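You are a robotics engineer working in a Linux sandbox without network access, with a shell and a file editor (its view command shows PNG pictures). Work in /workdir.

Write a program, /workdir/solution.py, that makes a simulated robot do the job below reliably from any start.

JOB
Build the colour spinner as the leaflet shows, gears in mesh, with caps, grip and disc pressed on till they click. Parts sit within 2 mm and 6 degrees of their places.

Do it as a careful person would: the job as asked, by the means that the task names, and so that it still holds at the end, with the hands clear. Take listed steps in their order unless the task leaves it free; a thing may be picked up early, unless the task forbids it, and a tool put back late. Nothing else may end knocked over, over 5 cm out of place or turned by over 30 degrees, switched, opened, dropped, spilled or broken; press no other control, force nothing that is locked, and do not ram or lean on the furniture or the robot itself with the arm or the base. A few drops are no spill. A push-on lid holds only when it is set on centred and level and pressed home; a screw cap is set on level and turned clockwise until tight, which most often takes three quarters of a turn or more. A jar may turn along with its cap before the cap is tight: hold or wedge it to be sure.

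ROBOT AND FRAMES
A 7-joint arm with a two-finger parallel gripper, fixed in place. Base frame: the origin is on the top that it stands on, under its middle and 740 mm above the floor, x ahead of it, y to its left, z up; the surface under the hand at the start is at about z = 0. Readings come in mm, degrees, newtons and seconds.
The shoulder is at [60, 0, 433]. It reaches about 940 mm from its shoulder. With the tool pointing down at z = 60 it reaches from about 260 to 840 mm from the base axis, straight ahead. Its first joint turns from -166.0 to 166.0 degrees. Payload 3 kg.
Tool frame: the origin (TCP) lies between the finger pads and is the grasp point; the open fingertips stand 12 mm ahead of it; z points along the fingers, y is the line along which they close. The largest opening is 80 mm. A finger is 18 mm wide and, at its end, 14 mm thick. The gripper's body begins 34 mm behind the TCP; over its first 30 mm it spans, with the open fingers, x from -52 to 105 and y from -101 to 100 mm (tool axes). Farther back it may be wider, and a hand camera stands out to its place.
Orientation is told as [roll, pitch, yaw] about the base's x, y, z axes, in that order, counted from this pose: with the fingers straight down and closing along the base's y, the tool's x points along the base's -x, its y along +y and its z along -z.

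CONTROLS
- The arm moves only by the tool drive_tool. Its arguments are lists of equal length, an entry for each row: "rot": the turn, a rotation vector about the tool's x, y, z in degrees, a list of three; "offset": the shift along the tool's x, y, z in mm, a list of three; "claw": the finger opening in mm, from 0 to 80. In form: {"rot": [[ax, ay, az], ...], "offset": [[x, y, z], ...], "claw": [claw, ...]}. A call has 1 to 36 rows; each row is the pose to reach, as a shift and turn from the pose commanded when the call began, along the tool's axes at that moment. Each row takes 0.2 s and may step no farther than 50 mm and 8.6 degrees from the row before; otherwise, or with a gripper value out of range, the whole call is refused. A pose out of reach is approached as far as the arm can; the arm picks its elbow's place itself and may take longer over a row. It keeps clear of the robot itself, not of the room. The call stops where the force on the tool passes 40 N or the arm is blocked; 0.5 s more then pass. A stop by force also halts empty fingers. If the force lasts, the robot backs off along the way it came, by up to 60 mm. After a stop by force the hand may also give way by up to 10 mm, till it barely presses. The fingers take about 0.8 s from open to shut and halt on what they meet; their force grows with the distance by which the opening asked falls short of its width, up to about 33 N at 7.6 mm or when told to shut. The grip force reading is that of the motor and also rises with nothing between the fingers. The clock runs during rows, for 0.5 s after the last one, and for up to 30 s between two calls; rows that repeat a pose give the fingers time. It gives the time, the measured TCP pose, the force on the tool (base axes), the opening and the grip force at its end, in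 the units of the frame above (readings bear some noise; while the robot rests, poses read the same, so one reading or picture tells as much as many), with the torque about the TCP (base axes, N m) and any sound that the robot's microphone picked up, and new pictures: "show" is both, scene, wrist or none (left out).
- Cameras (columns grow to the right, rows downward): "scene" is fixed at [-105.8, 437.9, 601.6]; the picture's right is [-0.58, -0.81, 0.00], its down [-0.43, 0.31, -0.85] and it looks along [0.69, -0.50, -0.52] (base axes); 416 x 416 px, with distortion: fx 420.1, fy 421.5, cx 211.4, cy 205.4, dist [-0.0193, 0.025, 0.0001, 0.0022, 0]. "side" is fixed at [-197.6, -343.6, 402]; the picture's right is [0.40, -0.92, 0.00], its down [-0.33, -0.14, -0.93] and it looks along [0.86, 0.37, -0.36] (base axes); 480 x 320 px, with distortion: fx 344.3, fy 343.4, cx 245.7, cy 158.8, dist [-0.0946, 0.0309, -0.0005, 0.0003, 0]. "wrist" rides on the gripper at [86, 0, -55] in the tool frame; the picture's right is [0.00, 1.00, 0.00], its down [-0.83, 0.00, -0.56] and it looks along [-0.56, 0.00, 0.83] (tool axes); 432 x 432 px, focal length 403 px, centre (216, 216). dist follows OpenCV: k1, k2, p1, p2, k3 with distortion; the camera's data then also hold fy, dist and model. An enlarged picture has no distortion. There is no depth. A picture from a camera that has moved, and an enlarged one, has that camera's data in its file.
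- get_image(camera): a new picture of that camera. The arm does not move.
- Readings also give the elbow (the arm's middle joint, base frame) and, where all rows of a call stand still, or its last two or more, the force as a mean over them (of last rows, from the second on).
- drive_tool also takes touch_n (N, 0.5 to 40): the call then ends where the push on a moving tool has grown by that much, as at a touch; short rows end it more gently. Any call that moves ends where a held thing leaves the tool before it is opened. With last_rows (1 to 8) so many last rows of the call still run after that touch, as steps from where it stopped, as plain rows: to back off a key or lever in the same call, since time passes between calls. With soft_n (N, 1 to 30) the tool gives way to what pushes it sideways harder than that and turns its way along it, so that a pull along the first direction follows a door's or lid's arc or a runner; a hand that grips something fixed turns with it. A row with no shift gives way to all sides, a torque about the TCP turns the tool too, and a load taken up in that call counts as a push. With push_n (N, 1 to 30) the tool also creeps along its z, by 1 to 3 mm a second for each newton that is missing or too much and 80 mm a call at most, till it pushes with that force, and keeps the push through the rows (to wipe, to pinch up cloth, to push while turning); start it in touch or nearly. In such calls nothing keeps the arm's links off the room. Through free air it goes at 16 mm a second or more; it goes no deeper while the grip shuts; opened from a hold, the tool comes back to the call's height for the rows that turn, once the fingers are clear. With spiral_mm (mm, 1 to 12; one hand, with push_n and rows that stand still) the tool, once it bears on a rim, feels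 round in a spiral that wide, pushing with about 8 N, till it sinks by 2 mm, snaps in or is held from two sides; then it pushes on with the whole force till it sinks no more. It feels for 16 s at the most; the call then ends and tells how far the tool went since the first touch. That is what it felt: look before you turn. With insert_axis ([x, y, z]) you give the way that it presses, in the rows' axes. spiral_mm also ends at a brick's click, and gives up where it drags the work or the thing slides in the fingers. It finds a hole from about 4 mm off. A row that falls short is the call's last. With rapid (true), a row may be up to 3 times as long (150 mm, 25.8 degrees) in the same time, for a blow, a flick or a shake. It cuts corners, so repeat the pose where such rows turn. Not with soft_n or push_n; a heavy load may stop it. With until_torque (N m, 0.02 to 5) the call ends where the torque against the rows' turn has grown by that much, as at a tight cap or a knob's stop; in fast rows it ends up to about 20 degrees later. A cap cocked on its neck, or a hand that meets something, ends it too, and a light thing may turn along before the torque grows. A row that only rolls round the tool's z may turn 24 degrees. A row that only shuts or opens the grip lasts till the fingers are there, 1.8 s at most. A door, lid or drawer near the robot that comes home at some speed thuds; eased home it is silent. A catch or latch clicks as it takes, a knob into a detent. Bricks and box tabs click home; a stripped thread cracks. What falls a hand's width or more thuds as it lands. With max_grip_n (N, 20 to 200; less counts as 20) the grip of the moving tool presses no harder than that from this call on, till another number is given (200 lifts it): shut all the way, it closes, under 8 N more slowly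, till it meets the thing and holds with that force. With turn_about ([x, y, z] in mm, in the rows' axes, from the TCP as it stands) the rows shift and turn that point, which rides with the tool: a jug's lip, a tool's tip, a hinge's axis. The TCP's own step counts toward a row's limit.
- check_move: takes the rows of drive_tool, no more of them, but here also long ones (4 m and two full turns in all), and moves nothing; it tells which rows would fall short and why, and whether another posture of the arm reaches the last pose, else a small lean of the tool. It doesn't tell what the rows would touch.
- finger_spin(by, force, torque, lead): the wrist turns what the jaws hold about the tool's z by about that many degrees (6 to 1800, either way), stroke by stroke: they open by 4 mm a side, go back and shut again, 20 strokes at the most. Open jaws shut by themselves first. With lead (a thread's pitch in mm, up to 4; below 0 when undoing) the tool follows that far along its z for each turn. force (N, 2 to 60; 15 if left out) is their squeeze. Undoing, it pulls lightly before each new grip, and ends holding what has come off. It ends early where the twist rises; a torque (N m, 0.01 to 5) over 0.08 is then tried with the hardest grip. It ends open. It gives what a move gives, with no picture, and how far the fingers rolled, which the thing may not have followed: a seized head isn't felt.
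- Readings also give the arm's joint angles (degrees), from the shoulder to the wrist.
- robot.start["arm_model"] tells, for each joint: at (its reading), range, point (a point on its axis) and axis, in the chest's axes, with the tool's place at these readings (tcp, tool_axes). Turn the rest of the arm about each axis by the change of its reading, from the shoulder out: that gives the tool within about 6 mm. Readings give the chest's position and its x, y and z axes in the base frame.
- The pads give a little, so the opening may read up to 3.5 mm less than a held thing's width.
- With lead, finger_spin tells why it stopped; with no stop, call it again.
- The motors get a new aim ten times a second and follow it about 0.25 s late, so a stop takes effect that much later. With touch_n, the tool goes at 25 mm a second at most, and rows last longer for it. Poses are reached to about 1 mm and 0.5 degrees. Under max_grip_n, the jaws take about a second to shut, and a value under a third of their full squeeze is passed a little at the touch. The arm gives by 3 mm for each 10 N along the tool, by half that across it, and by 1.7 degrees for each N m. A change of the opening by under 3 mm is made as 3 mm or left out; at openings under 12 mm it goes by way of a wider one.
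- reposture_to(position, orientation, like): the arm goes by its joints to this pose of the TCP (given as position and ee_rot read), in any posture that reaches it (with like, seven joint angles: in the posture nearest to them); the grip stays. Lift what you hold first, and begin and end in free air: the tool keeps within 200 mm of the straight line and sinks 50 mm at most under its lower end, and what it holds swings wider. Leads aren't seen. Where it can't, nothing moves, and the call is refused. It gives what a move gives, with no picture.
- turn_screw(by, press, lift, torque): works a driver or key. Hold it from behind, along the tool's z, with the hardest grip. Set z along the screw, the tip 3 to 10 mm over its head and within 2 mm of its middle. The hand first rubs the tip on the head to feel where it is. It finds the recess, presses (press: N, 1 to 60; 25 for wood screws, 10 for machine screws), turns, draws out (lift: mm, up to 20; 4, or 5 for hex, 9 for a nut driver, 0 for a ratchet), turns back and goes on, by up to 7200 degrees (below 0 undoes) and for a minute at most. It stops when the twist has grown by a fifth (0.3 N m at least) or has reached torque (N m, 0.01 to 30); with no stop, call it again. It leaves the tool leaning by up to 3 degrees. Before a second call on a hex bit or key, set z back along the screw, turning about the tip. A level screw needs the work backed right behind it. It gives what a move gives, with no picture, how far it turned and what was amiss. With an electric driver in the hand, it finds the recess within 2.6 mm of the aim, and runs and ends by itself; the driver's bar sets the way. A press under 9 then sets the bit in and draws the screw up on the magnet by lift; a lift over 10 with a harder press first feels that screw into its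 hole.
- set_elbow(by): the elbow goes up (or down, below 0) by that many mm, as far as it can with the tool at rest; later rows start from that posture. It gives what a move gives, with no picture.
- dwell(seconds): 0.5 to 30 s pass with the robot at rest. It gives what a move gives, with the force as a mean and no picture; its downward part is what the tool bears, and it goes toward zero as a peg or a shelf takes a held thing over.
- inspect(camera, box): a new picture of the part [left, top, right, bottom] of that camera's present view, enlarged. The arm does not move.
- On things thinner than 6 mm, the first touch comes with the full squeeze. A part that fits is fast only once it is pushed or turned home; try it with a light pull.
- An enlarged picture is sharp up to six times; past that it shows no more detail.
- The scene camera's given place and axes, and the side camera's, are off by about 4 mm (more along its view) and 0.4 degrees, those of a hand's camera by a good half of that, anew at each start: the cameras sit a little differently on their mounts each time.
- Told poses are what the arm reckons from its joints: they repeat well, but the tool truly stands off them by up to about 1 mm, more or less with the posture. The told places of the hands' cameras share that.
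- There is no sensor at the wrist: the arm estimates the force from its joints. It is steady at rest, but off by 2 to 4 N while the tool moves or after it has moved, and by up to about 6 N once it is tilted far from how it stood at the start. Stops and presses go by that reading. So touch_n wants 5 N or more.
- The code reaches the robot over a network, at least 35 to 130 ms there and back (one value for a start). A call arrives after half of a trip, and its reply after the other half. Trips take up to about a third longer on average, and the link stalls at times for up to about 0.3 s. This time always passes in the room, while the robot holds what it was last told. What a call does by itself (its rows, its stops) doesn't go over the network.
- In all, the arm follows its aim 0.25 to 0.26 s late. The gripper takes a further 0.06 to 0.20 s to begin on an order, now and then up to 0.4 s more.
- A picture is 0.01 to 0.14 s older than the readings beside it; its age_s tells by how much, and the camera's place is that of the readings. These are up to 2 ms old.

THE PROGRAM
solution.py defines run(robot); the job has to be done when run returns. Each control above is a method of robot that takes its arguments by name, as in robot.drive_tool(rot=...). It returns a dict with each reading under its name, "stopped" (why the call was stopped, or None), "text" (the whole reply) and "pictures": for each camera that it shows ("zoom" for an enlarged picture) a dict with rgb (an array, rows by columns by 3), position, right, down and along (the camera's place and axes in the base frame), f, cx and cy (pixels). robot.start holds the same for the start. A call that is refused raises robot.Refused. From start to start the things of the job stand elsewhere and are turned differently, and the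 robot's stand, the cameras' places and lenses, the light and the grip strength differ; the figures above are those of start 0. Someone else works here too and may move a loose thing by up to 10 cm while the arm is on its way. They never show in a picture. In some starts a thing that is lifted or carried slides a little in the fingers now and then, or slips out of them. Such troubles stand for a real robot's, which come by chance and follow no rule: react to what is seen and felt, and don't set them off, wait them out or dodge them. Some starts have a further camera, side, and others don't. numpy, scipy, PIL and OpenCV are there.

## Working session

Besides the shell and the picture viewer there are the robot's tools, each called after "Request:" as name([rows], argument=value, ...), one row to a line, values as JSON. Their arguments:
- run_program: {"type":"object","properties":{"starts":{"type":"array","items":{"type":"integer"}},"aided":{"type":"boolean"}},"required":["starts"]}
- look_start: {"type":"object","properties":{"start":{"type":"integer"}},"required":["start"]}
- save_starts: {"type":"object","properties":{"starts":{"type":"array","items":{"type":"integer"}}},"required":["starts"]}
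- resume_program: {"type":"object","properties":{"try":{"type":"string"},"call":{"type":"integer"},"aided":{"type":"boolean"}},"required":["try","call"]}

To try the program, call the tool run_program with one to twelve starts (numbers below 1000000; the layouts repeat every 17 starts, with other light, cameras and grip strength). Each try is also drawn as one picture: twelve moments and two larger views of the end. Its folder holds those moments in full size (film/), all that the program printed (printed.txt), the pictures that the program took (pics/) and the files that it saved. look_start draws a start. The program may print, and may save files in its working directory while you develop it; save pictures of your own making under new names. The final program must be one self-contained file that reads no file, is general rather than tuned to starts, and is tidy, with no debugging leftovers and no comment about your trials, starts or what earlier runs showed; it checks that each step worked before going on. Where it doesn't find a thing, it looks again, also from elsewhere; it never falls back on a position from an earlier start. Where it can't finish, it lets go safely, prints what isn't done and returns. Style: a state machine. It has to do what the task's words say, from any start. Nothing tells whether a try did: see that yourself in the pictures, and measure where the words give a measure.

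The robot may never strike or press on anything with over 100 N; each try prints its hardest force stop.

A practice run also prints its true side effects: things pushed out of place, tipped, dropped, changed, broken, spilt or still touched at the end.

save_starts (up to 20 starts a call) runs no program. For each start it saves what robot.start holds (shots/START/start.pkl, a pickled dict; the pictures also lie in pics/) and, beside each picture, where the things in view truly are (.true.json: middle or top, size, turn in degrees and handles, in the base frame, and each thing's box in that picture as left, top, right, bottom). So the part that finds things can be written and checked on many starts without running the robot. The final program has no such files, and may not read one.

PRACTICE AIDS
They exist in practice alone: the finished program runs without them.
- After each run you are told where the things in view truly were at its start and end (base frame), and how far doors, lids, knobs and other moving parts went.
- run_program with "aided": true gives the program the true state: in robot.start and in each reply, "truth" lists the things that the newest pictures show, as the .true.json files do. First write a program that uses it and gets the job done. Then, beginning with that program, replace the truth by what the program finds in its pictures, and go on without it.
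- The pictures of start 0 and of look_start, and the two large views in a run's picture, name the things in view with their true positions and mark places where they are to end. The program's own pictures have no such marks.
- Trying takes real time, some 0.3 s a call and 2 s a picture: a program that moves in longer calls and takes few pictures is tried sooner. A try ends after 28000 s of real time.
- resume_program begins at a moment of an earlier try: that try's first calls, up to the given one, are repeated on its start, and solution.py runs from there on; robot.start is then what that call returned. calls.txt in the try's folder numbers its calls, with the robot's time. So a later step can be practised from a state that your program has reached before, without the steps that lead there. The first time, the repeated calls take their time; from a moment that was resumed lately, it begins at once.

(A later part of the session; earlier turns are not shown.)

Request:
run_program(starts=[153,154,155,156,157,158,159,160,161,162,163,164])

```text
start 153: the program ran to its end; ended at 550 s after 438 calls; force stops 0; side effects: none; picture: runs/042_start153/film.png
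truly, at the start (base frame, mm): gear plate middle [495.0, -60.0, 46.0], turned -180.0 degrees; tall pinion middle [465.0, -159.0, 26.0], turned 89.0 degrees; short spacer middle [780.0, 120.0, 5.0], turned 114.0 degrees; medium spacer middle [286.0, 20.0, 22.0], turned -90.0 degrees; long spacer middle [654.0, -10.0, 27.0], turned -87.0 degrees; double gear middle [787.0, -46.0, 22.0], turned 115.0 degrees; double gear middle [235.0, -70.0, 22.0], turned -180.0 degrees; crank gear middle [335.0, -70.0, 25.0], turned -180.0 degrees; axle cap middle [673.0, 107.0, 7.0], turned 12.0 degrees; axle cap middle [489.0, 65.0, 19.0], turned -26.0 degrees; axle cap middle [215.0, -129.0, 7.0], turned -85.0 degrees; crank grip middle [439.0, 59.0, 20.0], turned -178.0 degrees; colour disc middle [605.0, 38.0, 18.0], turned 180.0 degrees; gear project board middle [495.0, -20.0, 10.0], turned 180.0 degrees; colour spinner leaflet middle [411.0, -306.0, 133.0], turned 176.0 degrees
truly, at the end (base frame, mm): gear plate middle [495.0, -60.0, 46.0], turned -180.0 degrees; tall pinion middle [547.0, -60.0, 48.0], turned 89.0 degrees; medium spacer middle [478.0, -60.0, 32.0], turned -22.0 degrees; long spacer middle [444.0, -60.0, 37.0], turned -14.0 degrees; double gear middle [513.0, -60.0, 42.0], turned 113.0 degrees; double gear middle [478.0, -60.0, 52.0], turned 179.0 degrees; crank gear middle [444.0, -60.0, 65.0], turned -180.0 degrees; axle cap middle [478.0, -60.0, 68.0], turned 30.0 degrees; axle cap middle [513.0, -60.0, 58.0], turned -2.0 degrees; axle cap middle [444.0, -60.0, 78.0], turned -50.0 degrees; crank grip middle [426.0, -60.0, 75.0], turned 20.0 degrees; colour disc middle [547.0, -60.0, 72.0], turned -180.0 degrees; gear project board middle [495.0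, -20.0, 10.0], turned -180.0 degrees; colour spinner leaflet middle [411.0, -306.0, 133.0], turned 176.0 degrees
The colour spinner is built.

start 154: the program ran to its end; ended at 590 s after 463 calls; force stops 0; side effects: none; picture: runs/042_start154/film.png
truly, at the start (base frame, mm): gear plate middle [308.0, -393.0, 46.0], turned 135.0 degrees; tall pinion middle [327.0, -580.0, 11.0], turned -55.0 degrees; short spacer middle [617.0, -460.0, 5.0], turned -30.0 degrees; medium spacer middle [205.0, -188.0, 22.0], turned -157.0 degrees; long spacer middle [542.0, -463.0, 27.0], turned -125.0 degrees; double gear middle [494.0, -535.0, 22.0], turned 32.0 degrees; double gear middle [117.0, -216.0, 22.0], turned 135.0 degrees; crank gear middle [187.0, -286.0, 25.0], turned 135.0 degrees; axle cap middle [583.0, -425.0, 7.0], turned -48.0 degrees; axle cap middle [214.0, -478.0, 7.0], turned -174.0 degrees; axle cap middle [210.0, -101.0, 19.0], turned 178.0 degrees; crank grip middle [329.0, -523.0, 8.0], turned 15.0 degrees; colour disc middle [455.0, -401.0, 18.0], turned 135.0 degrees; gear project board middle [336.0, -364.0, 10.0], turned 135.0 degrees; colour spinner leaflet middle [28.0, -511.0, 133.0], turned 129.0 degrees
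truly, at the end (base frame, mm): gear plate middle [308.0, -393.0, 46.0], turned 135.0 degrees; tall pinion middle [344.0, -429.0, 48.0], turned -4.0 degrees; medium spacer middle [295.0, -381.0, 32.0], turned -161.0 degrees; long spacer middle [271.0, -356.0, 37.0], turned -68.0 degrees; double gear middle [320.0, -405.0, 42.0], turned 41.0 degrees; double gear middle [295.0, -381.0, 52.0], turned 162.0 degrees; crank gear middle [271.0, -357.0, 65.0], turned 137.0 degrees; axle cap middle [295.0, -381.0, 68.0], turned -30.0 degrees; axle cap middle [320.0, -405.0, 58.0], turned -126.0 degrees; axle cap middle [271.0, -356.0, 78.0], turned 166.0 degrees; crank grip middle [258.0, -344.0, 75.0], turned -33.0 degrees; colour disc middle [344.0, -429.0, 72.0], turned 135.0 degrees; gear project board middle [336.0, -364.0, 10.0], turned 135.0 degrees; colour spinner leaflet middle [28.0, -511.0, 133.0], turned 129.0 degrees
The colour spinner is built.

start 155: the program ran to its end; ended at 310 s after 225 calls; force stops 4, the hardest at 43 N; side effects: none; picture: runs/042_start155/film.png
truly, at the start (base frame, mm): gear plate middle [392.0, 308.0, 46.0], turned -135.0 degrees; tall pinion middle [494.0, 378.0, 38.0], turned -132.0 degrees; short spacer middle [453.0, 544.0, 17.0], turned 32.0 degrees; medium spacer middle [213.0, 196.0, 22.0], turned -68.0 degrees; long spacer middle [472.0, 627.0, 15.0], turned 14.0 degrees; double gear middle [528.0, 475.0, 22.0], turned 56.0 degrees; double gear middle [216.0, 117.0, 22.0], turned -135.0 degrees; crank gear middle [287.0, 82.0, 19.0], turned -147.0 degrees; axle cap middle [435.0, 592.0, 7.0], turned 40.0 degrees; axle cap middle [337.0, 428.0, 19.0], turned -171.0 degrees; axle cap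 middle [139.0, 226.0, 19.0], turned 140.0 degrees; crank grip middle [307.0, 239.0, 19.0], turned -32.0 degrees; colour disc middle [401.0, 455.0, 18.0], turned -135.0 degrees; colour spinner leaflet middle [571.0, 74.0, 133.0], turned -132.0 degrees; gear project board middle [364.0, 336.0, 10.0], turned -135.0 degrees; duster middle [879.0, 466.0, 20.0], its own corners [[933.0, 451.0, 6.0], [912.0, 368.0, 1.0], [898.0, 483.0, 40.0], [896.0, 557.0, 1.0]], 20% lying open
truly, at the end (base frame, mm): gear plate middle [392.0, 308.0, 46.0], turned -135.0 degrees; tall pinion middle [494.0, 378.0, 38.0], turned -132.0 degrees; short spacer middle [453.0, 544.0, 17.0], turned 32.0 degrees; medium spacer middle [213.0, 196.0, 22.0], turned -68.0 degrees; long spacer middle [472.0, 627.0, 15.0], turned 14.0 degrees; double gear middle [528.0, 475.0, 22.0], turned 56.0 degrees; double gear middle [216.0, 117.0, 22.0], turned -135.0 degrees; crank gear middle [287.0, 82.0, 19.0], turned -147.0 degrees; axle cap middle [435.0, 592.0, 7.0], turned 40.0 degrees; axle cap middle [337.0, 428.0, 19.0], turned -171.0 degrees; axle cap middle [139.0, 226.0, 19.0], turned 140.0 degrees; crank grip middle [307.0, 239.0, 19.0], turned -32.0 degrees; colour disc middle [401.0, 455.0, 18.0], turned -135.0 degrees
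Not done: tall pinion on axle A; short spacer on axle B; blue gear on axle B; medium spacer on axle C; yellow gear on axle C; long spacer on axle D; crank gear on axle D; axle cap on axle B; axle cap on axle C; axle cap on axle D; crank grip on the crank gear; colour disc on the tall pinion

start 156: the program ran to its end; ended at 590 s after 470 calls; force stops 1, the hardest at 40 N; side effects: none; picture: runs/042_start156/film.png
truly, at the start (base frame, mm): gear plate middle [343.0, -357.0, 46.0], turned 135.0 degrees; tall pinion middle [409.0, -265.0, 38.0], turned 50.0 degrees; short spacer middle [607.0, -439.0, 17.0], turned -96.0 degrees; medium spacer middle [194.0, -227.0, 22.0], turned 90.0 degrees; long spacer middle [509.0, -472.0, 27.0], turned 61.0 degrees; double gear middle [545.0, -561.0, 22.0], turned -173.0 degrees; double gear middle [152.0, -180.0, 22.0], turned 135.0 degrees; crank gear middle [106.0, -252.0, 13.0], turned 109.0 degrees; axle cap middle [660.0, -436.0, 7.0], turned -21.0 degrees; axle cap middle [186.0, -365.0, 7.0], turned -43.0 degrees; axle cap middle [262.0, -24.0, 7.0], turned 170.0 degrees; crank grip middle [259.0, -289.0, 20.0], turned -99.0 degrees; colour disc middle [490.0, -366.0, 18.0], turned 135.0 degrees; mug middle [-269.0, -460.0, 48.0], turned -175.0 degrees; orange t-shirt middle [-169.0, -239.0, 32.0], its own corners (two of the hem, then the upper outer ends) [[-116.0, -179.0, 1.0], [-161.0, -236.0, 1.0], [-273.0, -204.0, 1.0], [-76.0, -254.0, 1.0]], the middle of its top edge [-244.0, -282.0, 5.0], 20% lying open; colour spinner leaflet middle [216.0, -604.0, 133.0], turned 135.0 degrees
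truly, at the end (base frame, mm): gear plate middle [343.0, -357.0, 46.0], turned 135.0 degrees; tall pinion middle [380.0, -394.0, 48.0], turned 50.0 degrees; medium spacer middle [331.0, -345.0, 32.0], turned 150.0 degrees; long spacer middle [306.0, -321.0, 37.0], turned 120.0 degrees; double gear middle [356.0, -370.0, 42.0], turned -177.0 degrees; double gear middle [331.0, -345.0, 52.0], turned 133.0 degrees; crank gear middle [306.0, -321.0, 65.0], turned 133.0 degrees; axle cap middle [331.0, -345.0, 68.0], turned -4.0 degrees; axle cap middle [355.0, -370.0, 58.0], turned -19.0 degrees; axle cap middle [307.0, -321.0, 78.0], turned 170.0 degrees; crank grip middle [294.0, -308.0, 75.0], turned 119.0 degrees; colour disc middle [380.0, -394.0, 72.0], turned 135.0 degrees; gear project board middle [371.0, -329.0, 10.0], turned 135.0 degrees; colour spinner leaflet middle [216.0, -604.0, 133.0], turned 135.0 degrees
The colour spinner is built.

start 157: the program ran to its end; ended at 802 s after 574 calls; force stops 0; side effects: none; picture: runs/042_start157/film.png
truly, at the start (base frame, mm): gear plate middle [390.0, 308.0, 46.0], turned -135.0 degrees; tall pinion middle [307.0, 368.0, 38.0], turned 89.0 degrees; short spacer middle [479.0, 442.0, 17.0], turned 138.0 degrees; medium spacer middle [217.0, 193.0, 22.0], turned -38.0 degrees; long spacer middle [458.0, 549.0, 27.0], turned -92.0 degrees; double gear middle [542.0, 497.0, 22.0], turned -107.0 degrees; double gear middle [212.0, 118.0, 22.0], turned -135.0 degrees; crank gear middle [287.0, 144.0, 25.0], turned 36.0 degrees; axle cap middle [492.0, 567.0, 19.0], turned 69.0 degrees; axle cap middle [513.0, 401.0, 19.0], turned 50.0 degrees; axle cap middle [101.0, 231.0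, 7.0], turned -135.0 degrees; crank grip middle [544.0, 309.0, 8.0], turned 163.0 degrees; colour disc middle [399.0, 455.0, 18.0], turned -135.0 degrees; gear project board middle [362.0, 336.0, 10.0], turned -135.0 degrees
truly, at the end (base frame, mm): gear plate middle [390.0, 305.0, 46.0], turned -136.0 degrees; tall pinion middle [427.0, 341.0, 48.0], turned 34.0 degrees; short spacer middle [402.0, 317.0, 27.0], turned -149.0 degrees; medium spacer middle [377.0, 293.0, 32.0], turned -45.0 degrees; long spacer middle [352.0, 269.0, 37.0], turned -33.0 degrees; double gear middle [402.0, 317.0, 42.0], turned -55.0 degrees; double gear middle [377.0, 293.0, 52.0], turned -128.0 degrees; crank gear middle [353.0, 269.0, 65.0], turned -137.0 degrees; axle cap middle [377.0, 293.0, 68.0], turned 66.0 degrees; axle cap middle [402.0, 317.0, 58.0], turned 43.0 degrees; axle cap middle [352.0, 269.0, 78.0], turned -151.0 degrees; crank grip middle [339.0, 257.0, 75.0], turned 86.0 degrees; colour disc middle [427.0, 341.0, 72.0], turned -136.0 degrees; gear project board middle [362.0, 336.0, 10.0], turned -135.0 degrees; colour spinner leaflet middle [599.0, 108.0, 133.0], turned -138.0 degrees
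The colour spinner is built.

start 158: the program ran to its end; ended at 614 s after 464 calls; force stops 0; side effects: none; picture: runs/042_start158/film.png
truly, at the start (base frame, mm): gear plate middle [495.0, -60.0, 46.0], turned -180.0 degrees; tall pinion middle [646.0, -142.0, 26.0], turned 55.0 degrees; short spacer middle [740.0, 115.0, 5.0], turned -105.0 degrees; medium spacer middle [270.0, 0.0, 22.0], turned -52.0 degrees; long spacer middle [695.0, 105.0, 15.0], turned 75.0 degrees; double gear middle [729.0, -10.0, 22.0], turned 157.0 degrees; double gear middle [235.0, -70.0, 22.0], turned -180.0 degrees; crank gear middle [326.0, -113.0, 25.0], turned 130.0 degrees; axle cap middle [660.0, 41.0, 19.0], turned -165.0 degrees; axle cap middle [553.0, 55.0, 19.0], turned 30.0 degrees; axle cap middle [212.0, 65.0, 19.0], turned 92.0 degrees; crank grip middle [385.0, -9.0, 20.0], turned 95.0 degrees; colour disc middle [605.0, 38.0, 18.0], turned -180.0 degrees; colour spinner leaflet middle [531.0, -337.0, 133.0], turned -172.0 degrees; gear project board middle [495.0, -20.0, 10.0], turned -180.0 degrees
truly, at the end (base frame, mm): gear plate middle [495.0, -60.0, 46.0], turned -180.0 degrees; tall pinion middle [547.0, -60.0, 48.0], turned 55.0 degrees; short spacer middle [512.0, -60.0, 27.0], turned -69.0 degrees; medium spacer middle [478.0, -60.0, 32.0], turned -12.0 degrees; long spacer middle [444.0, -60.0, 37.0], turned 134.0 degrees; double gear middle [512.0, -60.0, 42.0], turned 172.0 degrees; double gear middle [478.0, -60.0, 52.0], turned -176.0 degrees; crank gear middle [444.0, -60.0, 65.0], turned 179.0 degrees; axle cap middle [478.0, -60.0, 68.0], turned -165.0 degrees; axle cap middle [512.0, -60.0, 58.0],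 turned 48.0 degrees; axle cap middle [443.0, -60.0, 78.0], turned 108.0 degrees; crank grip middle [426.0, -60.0, 75.0], turned 132.0 degrees; colour disc middle [547.0, -60.0, 72.0], turned -180.0 degrees; gear project board middle [495.0, -20.0, 10.0], turned -180.0 degrees; colour spinner leaflet middle [531.0, -337.0, 133.0], turned -172.0 degrees
The colour spinner is built.

start 159: the program ran to its end; ended at 571 s after 443 calls; force stops 0; side effects: none; picture: runs/042_start159/film.png
truly, at the start (base frame, mm): gear plate middle [495.0, -60.0, 46.0], turned -180.0 degrees; tall pinion middle [631.0, -100.0, 38.0], turned 59.0 degrees; short spacer middle [712.0, 117.0, 5.0], turned -158.0 degrees; medium spacer middle [308.0, -17.0, 22.0], turned -64.0 degrees; long spacer middle [668.0, 74.0, 27.0], turned 113.0 degrees; double gear middle [782.0, -45.0, 22.0], turned 138.0 degrees; double gear middle [235.0, -70.0, 22.0], turned -180.0 degrees; crank gear middle [288.0, -162.0, 13.0], turned 41.0 degrees; axle cap middle [657.0, 111.0, 7.0], turned -106.0 degrees; axle cap middle [380.0, 6.0, 19.0], turned 6.0 degrees; axle cap middle [249.0, 2.0, 19.0], turned 46.0 degrees; crank grip middle [466.0, 58.0, 20.0], turned -82.0 degrees; colour disc middle [605.0, 38.0, 18.0], turned -180.0 degrees
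truly, at the end (base frame, mm): gear plate middle [494.0, -60.0, 46.0], turned 180.0 degrees; tall pinion middle [546.0, -60.0, 48.0], turned 54.0 degrees; short spacer middle [511.0, -60.0, 27.0], turned -153.0 degrees; medium spacer middle [477.0, -60.0, 32.0], turned 2.0 degrees; long spacer middle [443.0, -60.0, 37.0], turned -176.0 degrees; double gear middle [512.0, -60.0, 42.0], turned 172.0 degrees; double gear middle [477.0, -60.0, 52.0], turned -177.0 degrees; crank gear middle [443.0, -60.0, 65.0], turned 178.0 degrees; axle cap middle [477.0, -60.0, 68.0], turned -90.0 degrees; axle cap middle [512.0, -60.0, 58.0], turned 30.0 degrees; axle cap middle [443.0, -60.0, 78.0], turned 64.0 degrees; crank grip middle [425.0, -59.0, 75.0], turned -161.0 degrees; colour disc middle [546.0, -60.0, 72.0], turned -180.0 degrees; gear project board middle [495.0, -20.0, 10.0], turned -180.0 degrees; colour spinner leaflet middle [598.0, -344.0, 133.0], turned -178.0 degrees
The colour spinner is built.

start 160: the program ran to its end; ended at 601 s after 438 calls; force stops 1, the hardest at 40 N; side effects: none; picture: runs/042_start160/film.png
truly, at the start (base frame, mm): gear plate middle [428.0, 272.0, 46.0], turned -135.0 degrees; tall pinion middle [605.0, 312.0, 26.0], turned -168.0 degrees; short spacer middle [523.0, 579.0, 5.0], turned 145.0 degrees; medium spacer middle [251.0, 176.0, 22.0], turned 167.0 degrees; long spacer middle [481.0, 552.0, 15.0], turned 65.0 degrees; double gear middle [608.0, 508.0, 22.0], turned 172.0 degrees; double gear middle [251.0, 81.0, 22.0], turned -135.0 degrees; crank gear middle [346.0, 115.0, 25.0], turned -19.0 degrees; axle cap middle [532.0, 443.0, 19.0], turned -70.0 degrees; axle cap middle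 [420.0, 135.0, 7.0], turned 84.0 degrees; axle cap middle [198.0, 132.0, 19.0], turned -150.0 degrees; crank grip middle [247.0, 245.0, 20.0], turned 174.0 degrees; colour disc middle [436.0, 419.0, 18.0], turned -135.0 degrees; colour spinner leaflet middle [692.0, 127.0, 133.0], turned -145.0 degrees; gear project board middle [400.0, 301.0, 10.0], turned -135.0 degrees
truly, at the end (base frame, mm): gear plate middle [428.0, 273.0, 46.0], turned -135.0 degrees; tall pinion middle [465.0, 309.0, 48.0], turned 174.0 degrees; medium spacer middle [416.0, 260.0, 32.0], turned -146.0 degrees; long spacer middle [392.0, 236.0, 37.0], turned 150.0 degrees; double gear middle [440.0, 285.0, 42.0], turned 169.0 degrees; double gear middle [416.0, 260.0, 52.0], turned -109.0 degrees; crank gear middle [392.0, 236.0, 65.0], turned -131.0 degrees; axle cap middle [416.0, 260.0, 68.0], turned -52.0 degrees; axle cap middle [441.0, 285.0, 58.0], turned 108.0 degrees; axle cap middle [392.0, 236.0, 78.0], turned -126.0 degrees; crank grip middle [380.0, 223.0, 75.0], turned 61.0 degrees; colour disc middle [465.0, 309.0, 72.0], turned -135.0 degrees; gear project board middle [400.0, 301.0, 10.0], turned -135.0 degrees; colour spinner leaflet middle [692.0, 127.0, 133.0], turned -145.0 degrees
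The colour spinner is built.

start 161: the program ran to its end; ended at 559 s after 433 calls; force stops 0; side effects: none; picture: runs/042_start161/film.png
truly, at the start (base frame, mm): gear plate middle [495.0, -60.0, 46.0], turned -180.0 degrees; tall pinion middle [624.0, -62.0, 38.0], turned 74.0 degrees; short spacer middle [770.0, 113.0, 5.0], turned -19.0 degrees; medium spacer middle [305.0, 7.0, 22.0], turned 81.0 degrees; long spacer middle [679.0, 108.0, 15.0], turned 14.0 degrees; double gear middle [728.0, -36.0, 22.0], turned -105.0 degrees; double gear middle [235.0, -70.0, 22.0], turned -180.0 degrees; crank gear middle [301.0, -157.0, 13.0], turned 162.0 degrees; axle cap middle [774.0, 54.0, 19.0], turned 104.0 degrees; axle cap middle [444.0, 37.0, 19.0], turned -30.0 degrees; axle cap middle [229.0, -136.0, 7.0], turned 106.0 degrees; crank grip middle [633.0, -150.0, 8.0], turned -31.0 degrees; colour disc middle [605.0, 38.0, 18.0], turned -180.0 degrees; gear project board middle [495.0, -20.0, 10.0], turned -180.0 degrees
truly, at the end (base frame, mm): gear plate middle [495.0, -60.0, 46.0], turned -180.0 degrees; tall pinion middle [547.0, -60.0, 48.0], turned 75.0 degrees; medium spacer middle [478.0, -60.0, 32.0], turned 147.0 degrees; long spacer middle [444.0, -60.0, 37.0], turned 74.0 degrees; double gear middle [513.0, -60.0, 42.0], turned -76.0 degrees; double gear middle [478.0, -60.0, 52.0], turned -178.0 degrees; crank gear middle [444.0, -60.0, 65.0], turned 178.0 degrees; axle cap middle [443.0, -60.0, 78.0], turned 140.0 degrees; axle cap middle [512.0, -60.0, 58.0], turned -5.0 degrees; axle cap middle [478.0, -60.0, 68.0], turned 130.0 degrees; crank grip middle [426.0, -60.0, 75.0], turned 43.0 degrees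; colour disc middle [547.0, -60.0, 72.0], turned -179.0 degrees; gear project board middle [495.0, -20.0, 10.0], turned -180.0 degrees; colour spinner leaflet middle [506.0, -351.0, 133.0], turned 169.0 degrees
The colour spinner is built.

start 162: the program ran to its end; ended at 544 s after 431 calls; force stops 0; side effects: none; picture: runs/042_start162/film.png
truly, at the start (base frame, mm): gear plate middle [392.0, 308.0, 46.0], turned -135.0 degrees; tall pinion middle [522.0, 369.0, 38.0], turned -77.0 degrees; short spacer middle [380.0, 526.0, 5.0], turned 40.0 degrees; medium spacer middle [207.0, 244.0, 22.0], turned -140.0 degrees; long spacer middle [532.0, 533.0, 27.0], turned 175.0 degrees; double gear middle [563.0, 458.0, 22.0], turned 77.0 degrees; double gear middle [216.0, 117.0, 22.0], turned -135.0 degrees; crank gear middle [320.0, 87.0, 13.0], turned -134.0 degrees; axle cap middle [462.0, 619.0, 7.0], turned 65.0 degrees; axle cap middle [340.0, 428.0, 19.0], turned -43.0 degrees; axle cap middle [231.0, 62.0, 19.0], turned 159.0 degrees; crank grip middle [229.0, 307.0, 20.0], turned -69.0 degrees; colour disc middle [401.0, 455.0, 18.0], turned -135.0 degrees; gear project board middle [364.0, 336.0, 10.0], turned -135.0 degrees; colour spinner leaflet middle [639.0, 191.0, 133.0], turned -131.0 degrees
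truly, at the end (base frame, mm): gear plate middle [393.0, 306.0, 46.0], turned -136.0 degrees; tall pinion middle [430.0, 342.0, 48.0], turned -90.0 degrees; short spacer middle [406.0, 318.0, 27.0], turned 105.0 degrees; medium spacer middle [381.0, 294.0, 32.0], turned -81.0 degrees; long spacer middle [356.0, 270.0, 37.0], turned -115.0 degrees; double gear middle [406.0, 318.0, 42.0], turned 87.0 degrees; double gear middle [381.0, 294.0, 52.0], turned -127.0 degrees; crank gear middle [356.0, 270.0, 65.0], turned -138.0 degrees; axle cap middle [356.0, 270.0, 78.0], turned 106.0 degrees; axle cap middle [406.0, 318.0, 58.0], turned -19.0 degrees; axle cap middle [381.0, 294.0, 68.0], turned -166.0 degrees; crank grip middle [343.0, 258.0, 75.0], turned 95.0 degrees; colour disc middle [430.0, 342.0, 72.0], turned -135.0 degrees; gear project board middle [364.0, 336.0, 10.0], turned -135.0 degrees; colour spinner leaflet middle [639.0, 191.0, 133.0], turned -131.0 degrees
The colour spinner is built.

start 163: the program ran to its end; ended at 715 s after 551 calls; force stops 0; side effects: none; picture: runs/042_start163/film.png
truly, at the start (base frame, mm): gear plate middle [495.0, -110.0, 46.0], turned -180.0 degrees; tall pinion middle [628.0, -235.0, 11.0], turned 177.0 degrees; short spacer middle [690.0, 8.0, 17.0], turned -167.0 degrees; medium spacer middle [273.0, -20.0, 22.0], turned -166.0 degrees; long spacer middle [767.0, -10.0, 27.0], turned 44.0 degrees; double gear middle [755.0, -120.0, 22.0], turned -180.0 degrees; double gear middle [235.0, -120.0, 22.0], turned -180.0 degrees; crank gear middle [253.0, -206.0, 13.0], turned -112.0 degrees; axle cap middle [702.0, -54.0, 19.0], turned 56.0 degrees; axle cap middle [653.0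, -109.0, 19.0], turned -139.0 degrees; axle cap middle [244.0, 56.0, 7.0], turned 29.0 degrees; crank grip middle [489.0, 13.0, 20.0], turned 132.0 degrees; colour disc middle [605.0, -12.0, 18.0], turned -180.0 degrees
truly, at the end (base frame, mm): gear plate middle [495.0, -110.0, 46.0], turned -180.0 degrees; tall pinion middle [547.0, -110.0, 48.0], turned 158.0 degrees; short spacer middle [512.0, -110.0, 27.0], turned -89.0 degrees; medium spacer middle [478.0, -110.0, 32.0], turned 159.0 degrees; long spacer middle [444.0, -110.0, 37.0], turned 116.0 degrees; double gear middle [513.0, -110.0, 42.0], turned -155.0 degrees; double gear middle [478.0, -109.0, 52.0], turned -178.0 degrees; crank gear middle [444.0, -110.0, 65.0], turned -179.0 degrees; axle cap middle [478.0, -110.0, 68.0], turned 74.0 degrees; axle cap middle [513.0, -110.0, 58.0], turned -114.0 degrees; axle cap middle [444.0, -110.0, 78.0], turned 59.0 degrees; crank grip middle [426.0, -110.0, 75.0], turned -165.0 degrees; colour disc middle [547.0, -110.0, 72.0], turned -180.0 degrees; gear project board middle [495.0, -70.0, 10.0], turned -180.0 degrees; colour spinner leaflet middle [559.0, -403.0, 133.0], turned 163.0 degrees
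The colour spinner is built.

start 164: the program ran to its end; ended at 603 s after 467 calls; force stops 0; side effects: none; picture: runs/042_start164/film.png
truly, at the start (base frame, mm): gear plate middle [343.0, -357.0, 46.0], turned 135.0 degrees; tall pinion middle [333.0, -223.0, 38.0], turned -35.0 degrees; short spacer middle [578.0, -428.0, 17.0], turned -18.0 degrees; medium spacer middle [247.0, -214.0, 22.0], turned 6.0 degrees; long spacer middle [491.0, -467.0, 27.0], turned 51.0 degrees; double gear middle [577.0, -543.0, 22.0], turned 136.0 degrees; double gear middle [152.0, -180.0, 22.0], turned 135.0 degrees; crank gear middle [161.0, -271.0, 22.0], turned 49.0 degrees; axle cap middle [652.0, -457.0, 7.0], turned 53.0 degrees; axle cap middle [259.0, -256.0, 19.0], turned -152.0 degrees; axle cap middle [192.0, -104.0, 19.0], turned -171.0 degrees; crank grip middle [374.0, -255.0, 19.0], turned -69.0 degrees; colour disc middle [490.0, -366.0, 18.0], turned 135.0 degrees; colour spinner leaflet middle [240.0, -619.0, 133.0], turned 147.0 degrees; gear project board middle [371.0, -329.0, 10.0], turned 135.0 degrees; orange t-shirt middle [-169.0, -239.0, 32.0], its own corners (two of the hem, then the upper outer ends) [[-116.0, -179.0, 1.0], [-161.0, -236.0, 1.0], [-273.0, -204.0, 1.0], [-76.0, -254.0, 1.0]], the middle of its top edge [-244.0, -282.0, 5.0], 20% lying open
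truly, at the end (base frame, mm): gear plate middle [341.0, -357.0, 46.0], turned 135.0 degrees; tall pinion middle [377.0, -393.0, 48.0], turned -32.0 degrees; short spacer middle [353.0, -369.0, 27.0], turned 47.0 degrees; medium spacer middle [329.0, -344.0, 32.0], turned 61.0 degrees; long spacer middle [304.0, -320.0, 37.0], turned 122.0 degrees; double gear middle [353.0, -369.0, 42.0], turned 160.0 degrees; double gear middle [329.0, -345.0, 52.0], turned 139.0 degrees; crank gear middle [304.0, -320.0, 65.0], turned 131.0 degrees; axle cap middle [304.0, -320.0, 78.0], turned 130.0 degrees; axle cap middle [353.0, -369.0, 58.0], turned -152.0 degrees; axle cap middle [328.0, -344.0, 68.0], turned 159.0 degrees; crank grip middle [293.0, -306.0, 75.0], turned -61.0 degrees; colour disc middle [377.0, -393.0, 72.0], turned 136.0 degrees; gear project board middle [371.0, -329.0, 10.0], turned 135.0 degrees; colour spinner leaflet middle [240.0, -619.0, 133.0], turned 147.0 degrees
The colour spinner is built.
```

View /workdir/runs/042_start155/film.png

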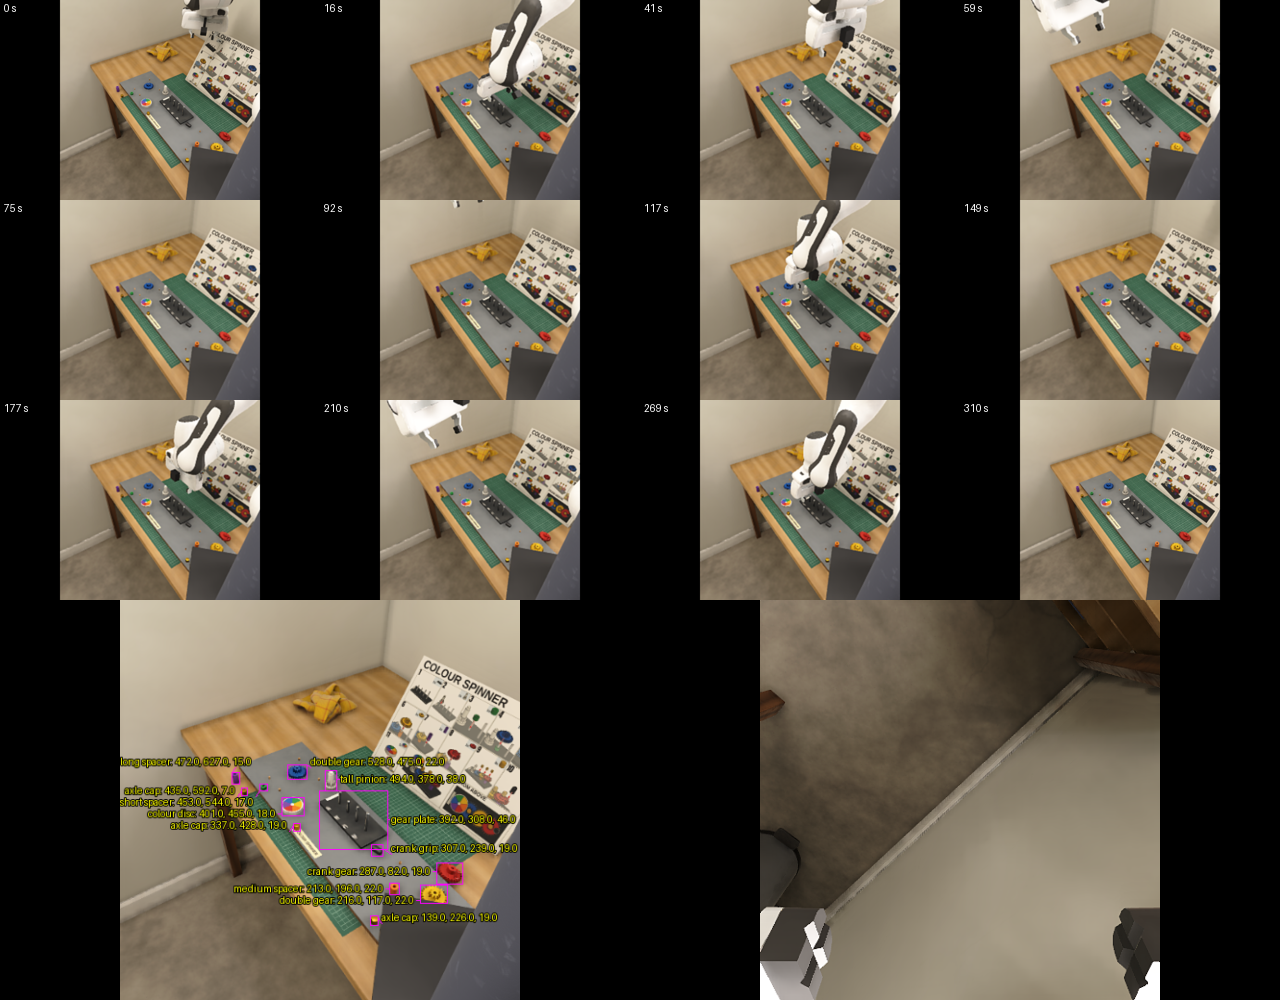

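```bash
cd /workdir && ls runs/042_start155 runs/042_start155/pics | head -120; cut -c1-220 runs/042_start155/calls.txt | head -230
```

```text
runs/042_start155:
calls.txt
film
film.png
pics
printed.txt
solution.py

runs/042_start155/pics:
000_scene.json
000_scene.png
000_side.json
000_side.png
000_wrist.json
000_wrist.png
006_wrist.json
006_wrist.png
011_wrist.json
011_wrist.png
016_zoom.json
016_zoom.png
020_zoom.json
020_zoom.png
025_zoom.json
025_zoom.png
031_zoom.json
031_zoom.png
037_zoom.json
037_zoom.png
042_zoom.json
042_zoom.png
051_wrist.json
051_wrist.png
058_wrist.json
058_wrist.png
067_wrist.json
067_wrist.png
076_wrist.json
076_wrist.png
081_wrist.json
081_wrist.png
087_zoom.json
087_zoom.png
091_zoom.json
091_zoom.png
096_zoom.json
096_zoom.png
102_zoom.json
102_zoom.png
106_zoom.json
106_zoom.png
112_zoom.json
112_zoom.png
128_wrist.json
128_wrist.png
145_wrist.json
145_wrist.png
150_wrist.json
150_wrist.png
154_zoom.json
154_zoom.png
158_zoom.json
158_zoom.png
163_zoom.json
163_zoom.png
168_zoom.json
168_zoom.png
173_zoom.json
173_zoom.png
177_zoom.json
177_zoom.png
185_wrist.json
185_wrist.png
191_wrist.json
191_wrist.png
198_wrist.json
198_wrist.png
202_wrist.json
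202_wrist.png
208_wrist.json
208_wrist.png
213_zoom.json
213_zoom.png
217_zoom.json
217_zoom.png
222_zoom.json
222_zoom.png
227_zoom.json
227_zoom.png
231_zoom.json
231_zoom.png
237_zoom.json
237_zoom.png
244_wrist.json
244_wrist.png
250_wrist.json
250_wrist.png
257_wrist.json
257_wrist.png
1 1.2 s drive_tool
2 1.3 s check_move
3 4.0 s drive_tool
4 5.1 s dwell
5 5.2 s get_image
6 6.4 s check_move
7 9.5 s drive_tool
8 10.6 s dwell
9 10.7 s get_image
10 11.9 s check_move
11 14.5 s drive_tool
12 15.8 s dwell
13 15.9 s inspect
14 16.1 s check_move
15 17.5 s drive_tool
16 18.6 s dwell
17 18.8 s inspect
18 19.2 s check_move
19 22.7 s drive_tool
20 23.8 s dwell
21 24.1 s inspect
22 25.0 s set_elbow
23 25.2 s check_move
24 27.0 s drive_tool
25 28.2 s dwell
26 28.3 s inspect
27 29.2 s set_elbow
28 29.4 s check_move
29 33.0 s drive_tool
30 34.2 s dwell
31 34.3 s inspect
32 35.7 s set_elbow
33 35.8 s check_move
34 37.2 s drive_tool
35 38.3 s dwell
36 38.4 s inspect
37 40.6 s drive_tool
38 41.8 s set_elbow
39 41.9 s check_move
40 47.1 s drive_tool
41 50.8 s drive_tool
42 52.0 s dwell
43 52.1 s get_image
44 53.3 s check_move
45 58.8 s drive_tool
46 60.8 s drive_tool
47 61.9 s dwell
48 62.0 s get_image
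49 64.1 s set_elbow
50 64.3 s check_move
51 69.5 s drive_tool
52 74.0 s drive_tool
53 75.1 s dwell
54 75.2 s get_image
55 77.2 s set_elbow
56 77.3 s check_move
57 80.4 s drive_tool
58 80.6 s check_move
59 84.6 s drive_tool
60 85.7 s dwell
61 85.8 s get_image
62 87.2 s check_move
63 90.6 s drive_tool
64 91.7 s dwell
65 91.9 s get_image
66 94.2 s set_elbow
67 94.4 s check_move
68 97.2 s drive_tool
69 98.3 s dwell
70 98.4 s inspect
71 98.6 s check_move
72 100.0 s drive_tool
73 101.2 s dwell
74 101.3 s inspect
75 101.5 s check_move
76 104.9 s drive_tool
77 106.0 s dwell
78 106.2 s inspect
79 107.6 s set_elbow
80 107.7 s check_move
81 109.6 s drive_tool
82 110.7 s dwell
83 110.8 s inspect
84 111.0 s check_move
85 114.7 s drive_tool
86 115.8 s dwell
87 116.0 s inspect
88 117.3 s set_elbow
89 117.5 s check_move
90 118.7 s drive_tool
91 119.9 s dwell
92 120.0 s inspect
93 122.3 s drive_tool
94 122.5 s check_move
95 127.8 s drive_tool
96 129.4 s drive_tool
97 129.6 s check_move
98 130.6 s drive_tool
99 130.8 s check_move
100 131.8 s drive_tool
101 132.0 s check_move
102 137.2 s drive_tool
103 137.4 s check_move
104 140.2 s drive_tool
105 141.3 s dwell
106 141.4 s get_image
107 143.4 s set_elbow
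108 143.6 s check_move
109 148.8 s drive_tool
110 151.8 s drive_tool
111 152.8 s set_elbow
112 152.9 s check_move
113 154.0 s drive_tool
114 154.9 s set_elbow
115 155.1 s check_move
116 155.9 s drive_tool
117 156.9 s set_elbow
118 157.0 s check_move
119 159.1 s drive_tool
120 160.2 s dwell
121 160.3 s get_image
122 161.3 s check_move
123 164.2 s drive_tool
124 165.3 s dwell
125 165.4 s get_image
126 166.5 s check_move
127 169.1 s drive_tool
128 170.2 s dwell
129 170.4 s inspect
130 170.5 s check_move
131 171.9 s drive_tool
132 173.1 s dwell
133 173.2 s inspect
134 173.4 s check_move
135 177.0 s drive_tool
136 178.1 s dwell
137 178.2 s inspect
138 179.7 s set_elbow
139 179.8 s check_move
140 181.7 s drive_tool
141 182.8 s dwell
142 182.9 s inspect
143 183.1 s check_move
144 186.8 s drive_tool
145 187.9 s dwell
146 188.0 s inspect
147 188.2 s check_move
148 189.5 s drive_tool
149 190.6 s dwell
150 190.7 s inspect
151 192.9 s drive_tool
152 193.8 s set_elbow
153 194.0 s check_move
154 199.3 s drive_tool
155 202.9 s drive_tool
156 204.0 s dwell
157 204.1 s get_image
158 205.2 s check_move
159 210.5 s drive_tool
160 212.3 s drive_tool
161 213.4 s dwell
162 213.6 s get_image
163 215.6 s set_elbow
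164 215.8 s check_move
165 221.1 s drive_tool
166 225.7 s drive_tool
167 227.0 s dwell
168 227.1 s get_image
169 228.2 s check_move
170 233.1 s drive_tool
171 234.2 s dwell
172 234.3 s get_image
173 236.3 s set_elbow
174 236.4 s check_move
175 239.7 s drive_tool
176 240.8 s dwell
177 240.9 s get_image
178 243.7 s set_elbow
179 243.8 s check_move
180 246.7 s drive_tool
181 247.8 s dwell
182 248.0 s inspect
183 248.1 s check_move
184 249.5 s drive_tool
185 250.7 s dwell
186 250.8 s inspect
187 251.0 s check_move
188 254.6 s drive_tool
189 255.7 s dwell
190 255.9 s inspect
191 257.3 s set_elbow
192 257.4 s check_move
193 259.3 s drive_tool
194 260.4 s dwell
195 260.5 s inspect
196 260.7 s check_move
197 264.4 s drive_tool
198 265.5 s dwell
199 265.6 s inspect
200 266.6 s set_elbow
201 266.7 s check_move
202 268.0 s drive_tool
203 269.1 s dwell
204 269.2 s inspect
205 271.4 s drive_tool
206 272.4 s set_elbow
207 272.5 s check_move
208 277.8 s drive_tool
209 281.4 s drive_tool
210 282.5 s dwell
211 282.7 s get_image
212 283.9 s check_move
213 289.3 s drive_tool
214 291.7 s drive_tool
215 292.9 s dwell
216 293.0 s get_image
217 295.2 s set_elbow
218 295.4 s check_move
219 300.6 s drive_tool
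220 305.0 s drive_tool
221 306.1 s dwell
222 306.3 s get_image
223 308.4 s set_elbow
224 308.5 s check_move
225 309.5 s drive_tool
```

```bash
cd /workdir && cat src/h_eye.py
```

```text
# ---------------------------------------------------------------- looking

class Eye:
    """Takes pictures with the wrist camera and finds the parts in them."""

    def __init__(self, arm, bench):
        self.arm, self.bench, self.camera = arm, bench, Camera()
        self.whole = View(arm.robot.start['pictures']['wrist'], self.camera)
        self.mistakes = []

    def view_in(self, reply, name):
        view = View(reply['pictures'][name], self.camera)
        self.arm.compare(view.told)
        return view

    def picture(self):
        self.whole = self.view_in(self.arm.robot.get_image(camera='wrist'), 'wrist')
        return self.whole

    def zoom(self, target, radius):
        """An enlarged picture of what lies within a radius of a point."""
        local = apply(inverse(self.arm.at @ CAMERA_MOUNT @ self.camera.seat), target)
        f, size, depth = self.whole.f, self.whole.size, max(local[2], 1)
        half = int(np.clip(f * radius / depth, size.min() / 12, size.min() / 2 - 1))
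        column, row = np.clip(size / 2 + f * local[:2] / depth, half, size - half).astype(int).tolist()
        box = [column - half, row - half, column + half, row + half]
        return self.view_in(self.arm.robot.inspect(camera='wrist', box=box), 'zoom')

    def fingers(self):
        inner = self.arm.opening / 2
        boxes = (((-9, inner + 1, -8), (9, inner + 14, TIP)), ((-11, inner + 8, -34), (11, inner + 27, -6)))
        return [Solid.box(spun(self.arm.at, side), *box) for side in (0, 180) for box in boxes]

    def blockers(self, without=None):
        bench = self.bench
        slabs = [Solid.box(frame, low + 0.7, high - 0.7)
                 for frame, (low, high) in ((bench.board, BOARD), (bench.plate, PLATE))]
        return self.fingers() + bench.tall_solids() + slabs + bench.axles() + bench.parts(without)

    def fit_loose(self, kind, spot, slack, known=None):
        view = self.zoom(spot, kind.shape.size + slack + 2)
        return fit_loose(view, kind, spot, self.bench, slack, self.blockers(known), known)

    def scan(self, fallen=False):
        """Notes the missing parts that are in view, each after a close look. Returns the whole picture.

        A part that has fallen may also lie on the plate, on a gear or on the disc.
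        """
        bench, view = self.bench, self.picture()
        blockers = self.fingers() + bench.tall_solids()
        if not fallen:
            blockers.append(Solid.box(bench.plate, PLATE[0] - 3, PLATE[1] + (3, 3, 8)))
        spots = spot_parts(view, bench, bench.missing(SURE_FIT), blockers, fallen)
        tries = Counter()
        for _, kind, place in sorted(spots, key=lambda spot: (KINDS.index(spot[1]), -spot[0])):
            foot = view.ground(view.project(place), place[2] / 2)
            under = [thing.kind for thing in bench.things if view.hidden([foot], thing.solids())[0]]
            known = any(other is kind or not (fallen and other.shape.flat) for other in under)
            mistaken = any(other is kind and gap(place, spot) < 12 for other, spot in self.mistakes)
            whole = view.shows(view.project(place), kind.shape.size * view.scale(place))
            wanted = kind in bench.missing(SURE_FIT) and tries[kind, bool(under)] < kind.count + 2
            if wanted and whole and not known and not mistaken:
                tries[kind, bool(under)] += 1
                fit = self.fit_loose(kind, place, 6 + 0.35 * kind.shape.height)
                if (fit.quality > SURE_FIT if under else fit.credible) and fit.weakest > WEAK_SIDE:
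                    bench.note(Thing(kind, fit.frame, fit.quality))
        return view

    def locate(self, thing):
        """Measures anew the pose of a part near its last place; tells whether it is there."""
        if thing.perched:
            fit = self.fit_upright(thing, 4)
        else:
            fit = self.fit_loose(thing.kind, thing.middle, 8, thing)
        if fit.credible:
            thing.frame, thing.quality = fit.frame, fit.quality
        return fit.credible

    def fit_upright(self, thing, rise):
        """Fits a part on its axle, where it may sit up to rise mm higher than thought."""
        shape = thing.kind.shape
        view = self.zoom(thing.middle + Z * rise / 2, shape.size + rise / 2 + 5)
        fitter = Fitter(view, thing.kind, thing.middle, 1, self.fingers() + self.bench.parts(thing))
        guesses = [shifted(thing.frame, Z * height) for height in np.arange(-3, rise + 1, 1.5)]
        return fitter.fit(guesses, (0.3, 0.3, 3, 1, 1, 1), slide=False)

    def fit_level(self, thing, slack):
        """Fits a part whose height is known, and which may stand up to slack mm aside."""
        view = self.zoom(thing.middle, thing.kind.shape.size + slack + 5)
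        fitter = Fitter(view, thing.kind, thing.middle, slack, self.fingers() + self.bench.parts(thing))
        return fitter.fit([thing.frame], (2, 2, 0.1, 0.3, 0.3, 0.1))

    def fit_held(self, thing, held):
        """The pose of the held part in the hand, or None if the picture does not show it."""
        shape = thing.kind.shape
        middle = apply(self.arm.at @ held, shape.middle)
        view = self.zoom(middle, shape.size + 8)
        tool = view.told @ inverse(CAMERA_MOUNT)
        frame, across = tool @ held, tool[:3, 1]
        fitter = Fitter(view, thing.kind, middle, 1, self.fingers())
        pivot = apply(tool, 3 * Z)
        slid = [shifted(frame, way * length) for way in (frame[:3, 2], Z) for length in np.arange(-9, 4, 1.5)]
        turned = [pose(pivot, turn(across * pitch)) @ shifted(guess, -pivot)
                  for pitch in (-6, 6, -12, 12, -20, 20) for guess in slid]
        fits = [(odds, fitter.fit(guesses, (1, 0.3, 3, 1, 6, 1), tool[:3, :3], slide=False, any_spin=False))
                for odds, guesses in ((1.0, [frame]), (0.95, slid), (0.88, turned))]
        _, fit = max(fits, key=lambda pair: pair[0] * pair[1].merit)
        return inverse(tool) @ fit.frame if fit.quality > GOOD_FIT else None

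    def sight(self, step):
        """Measures the axle's tip, or the part whose pin takes the step's part; tells whether it is near its place."""
        bench, (x, top) = self.bench, AXLES[step.axle]
        if step.mate and step.clicks:
            target = bench.fitted(step.mate)
        else:
            target = Thing(AXLE_TIP, bench.plate @ pose((x, 0, top - AXLE_TIP.shape.height)))
        fit = self.fit_level(target, 3)
        if fit.quality < GOOD_FIT or gap(fit.frame[:3, 3], target.frame[:3, 3]) > 2.5:
            return False
        bench.move_plate(shifted(bench.plate, (fit.frame - target.frame)[:3, 3] * (1, 1, 0)))
        target.frame = spun(target.frame, heading((inverse(target.frame) @ fit.frame)[:, 0]))
        return True

    def track_plate(self):
        """Measures the plate anew by its marks; tells whether they are near their last places."""
        bench = self.bench
        view, plate = self.zoom(apply(bench.plate, (-12, -15, PLATE_TOP)), 88), bench.plate
        for slack in (10, 3):
            marks = see_marks(view, plate, slack, self.blockers())
            if len(marks) < 3:
                return False
            plate, misfit = adjust([(view, marks)], plate)
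        if misfit < 0.5:
            bench.move_plate(plate)
        return misfit < 0.5
```

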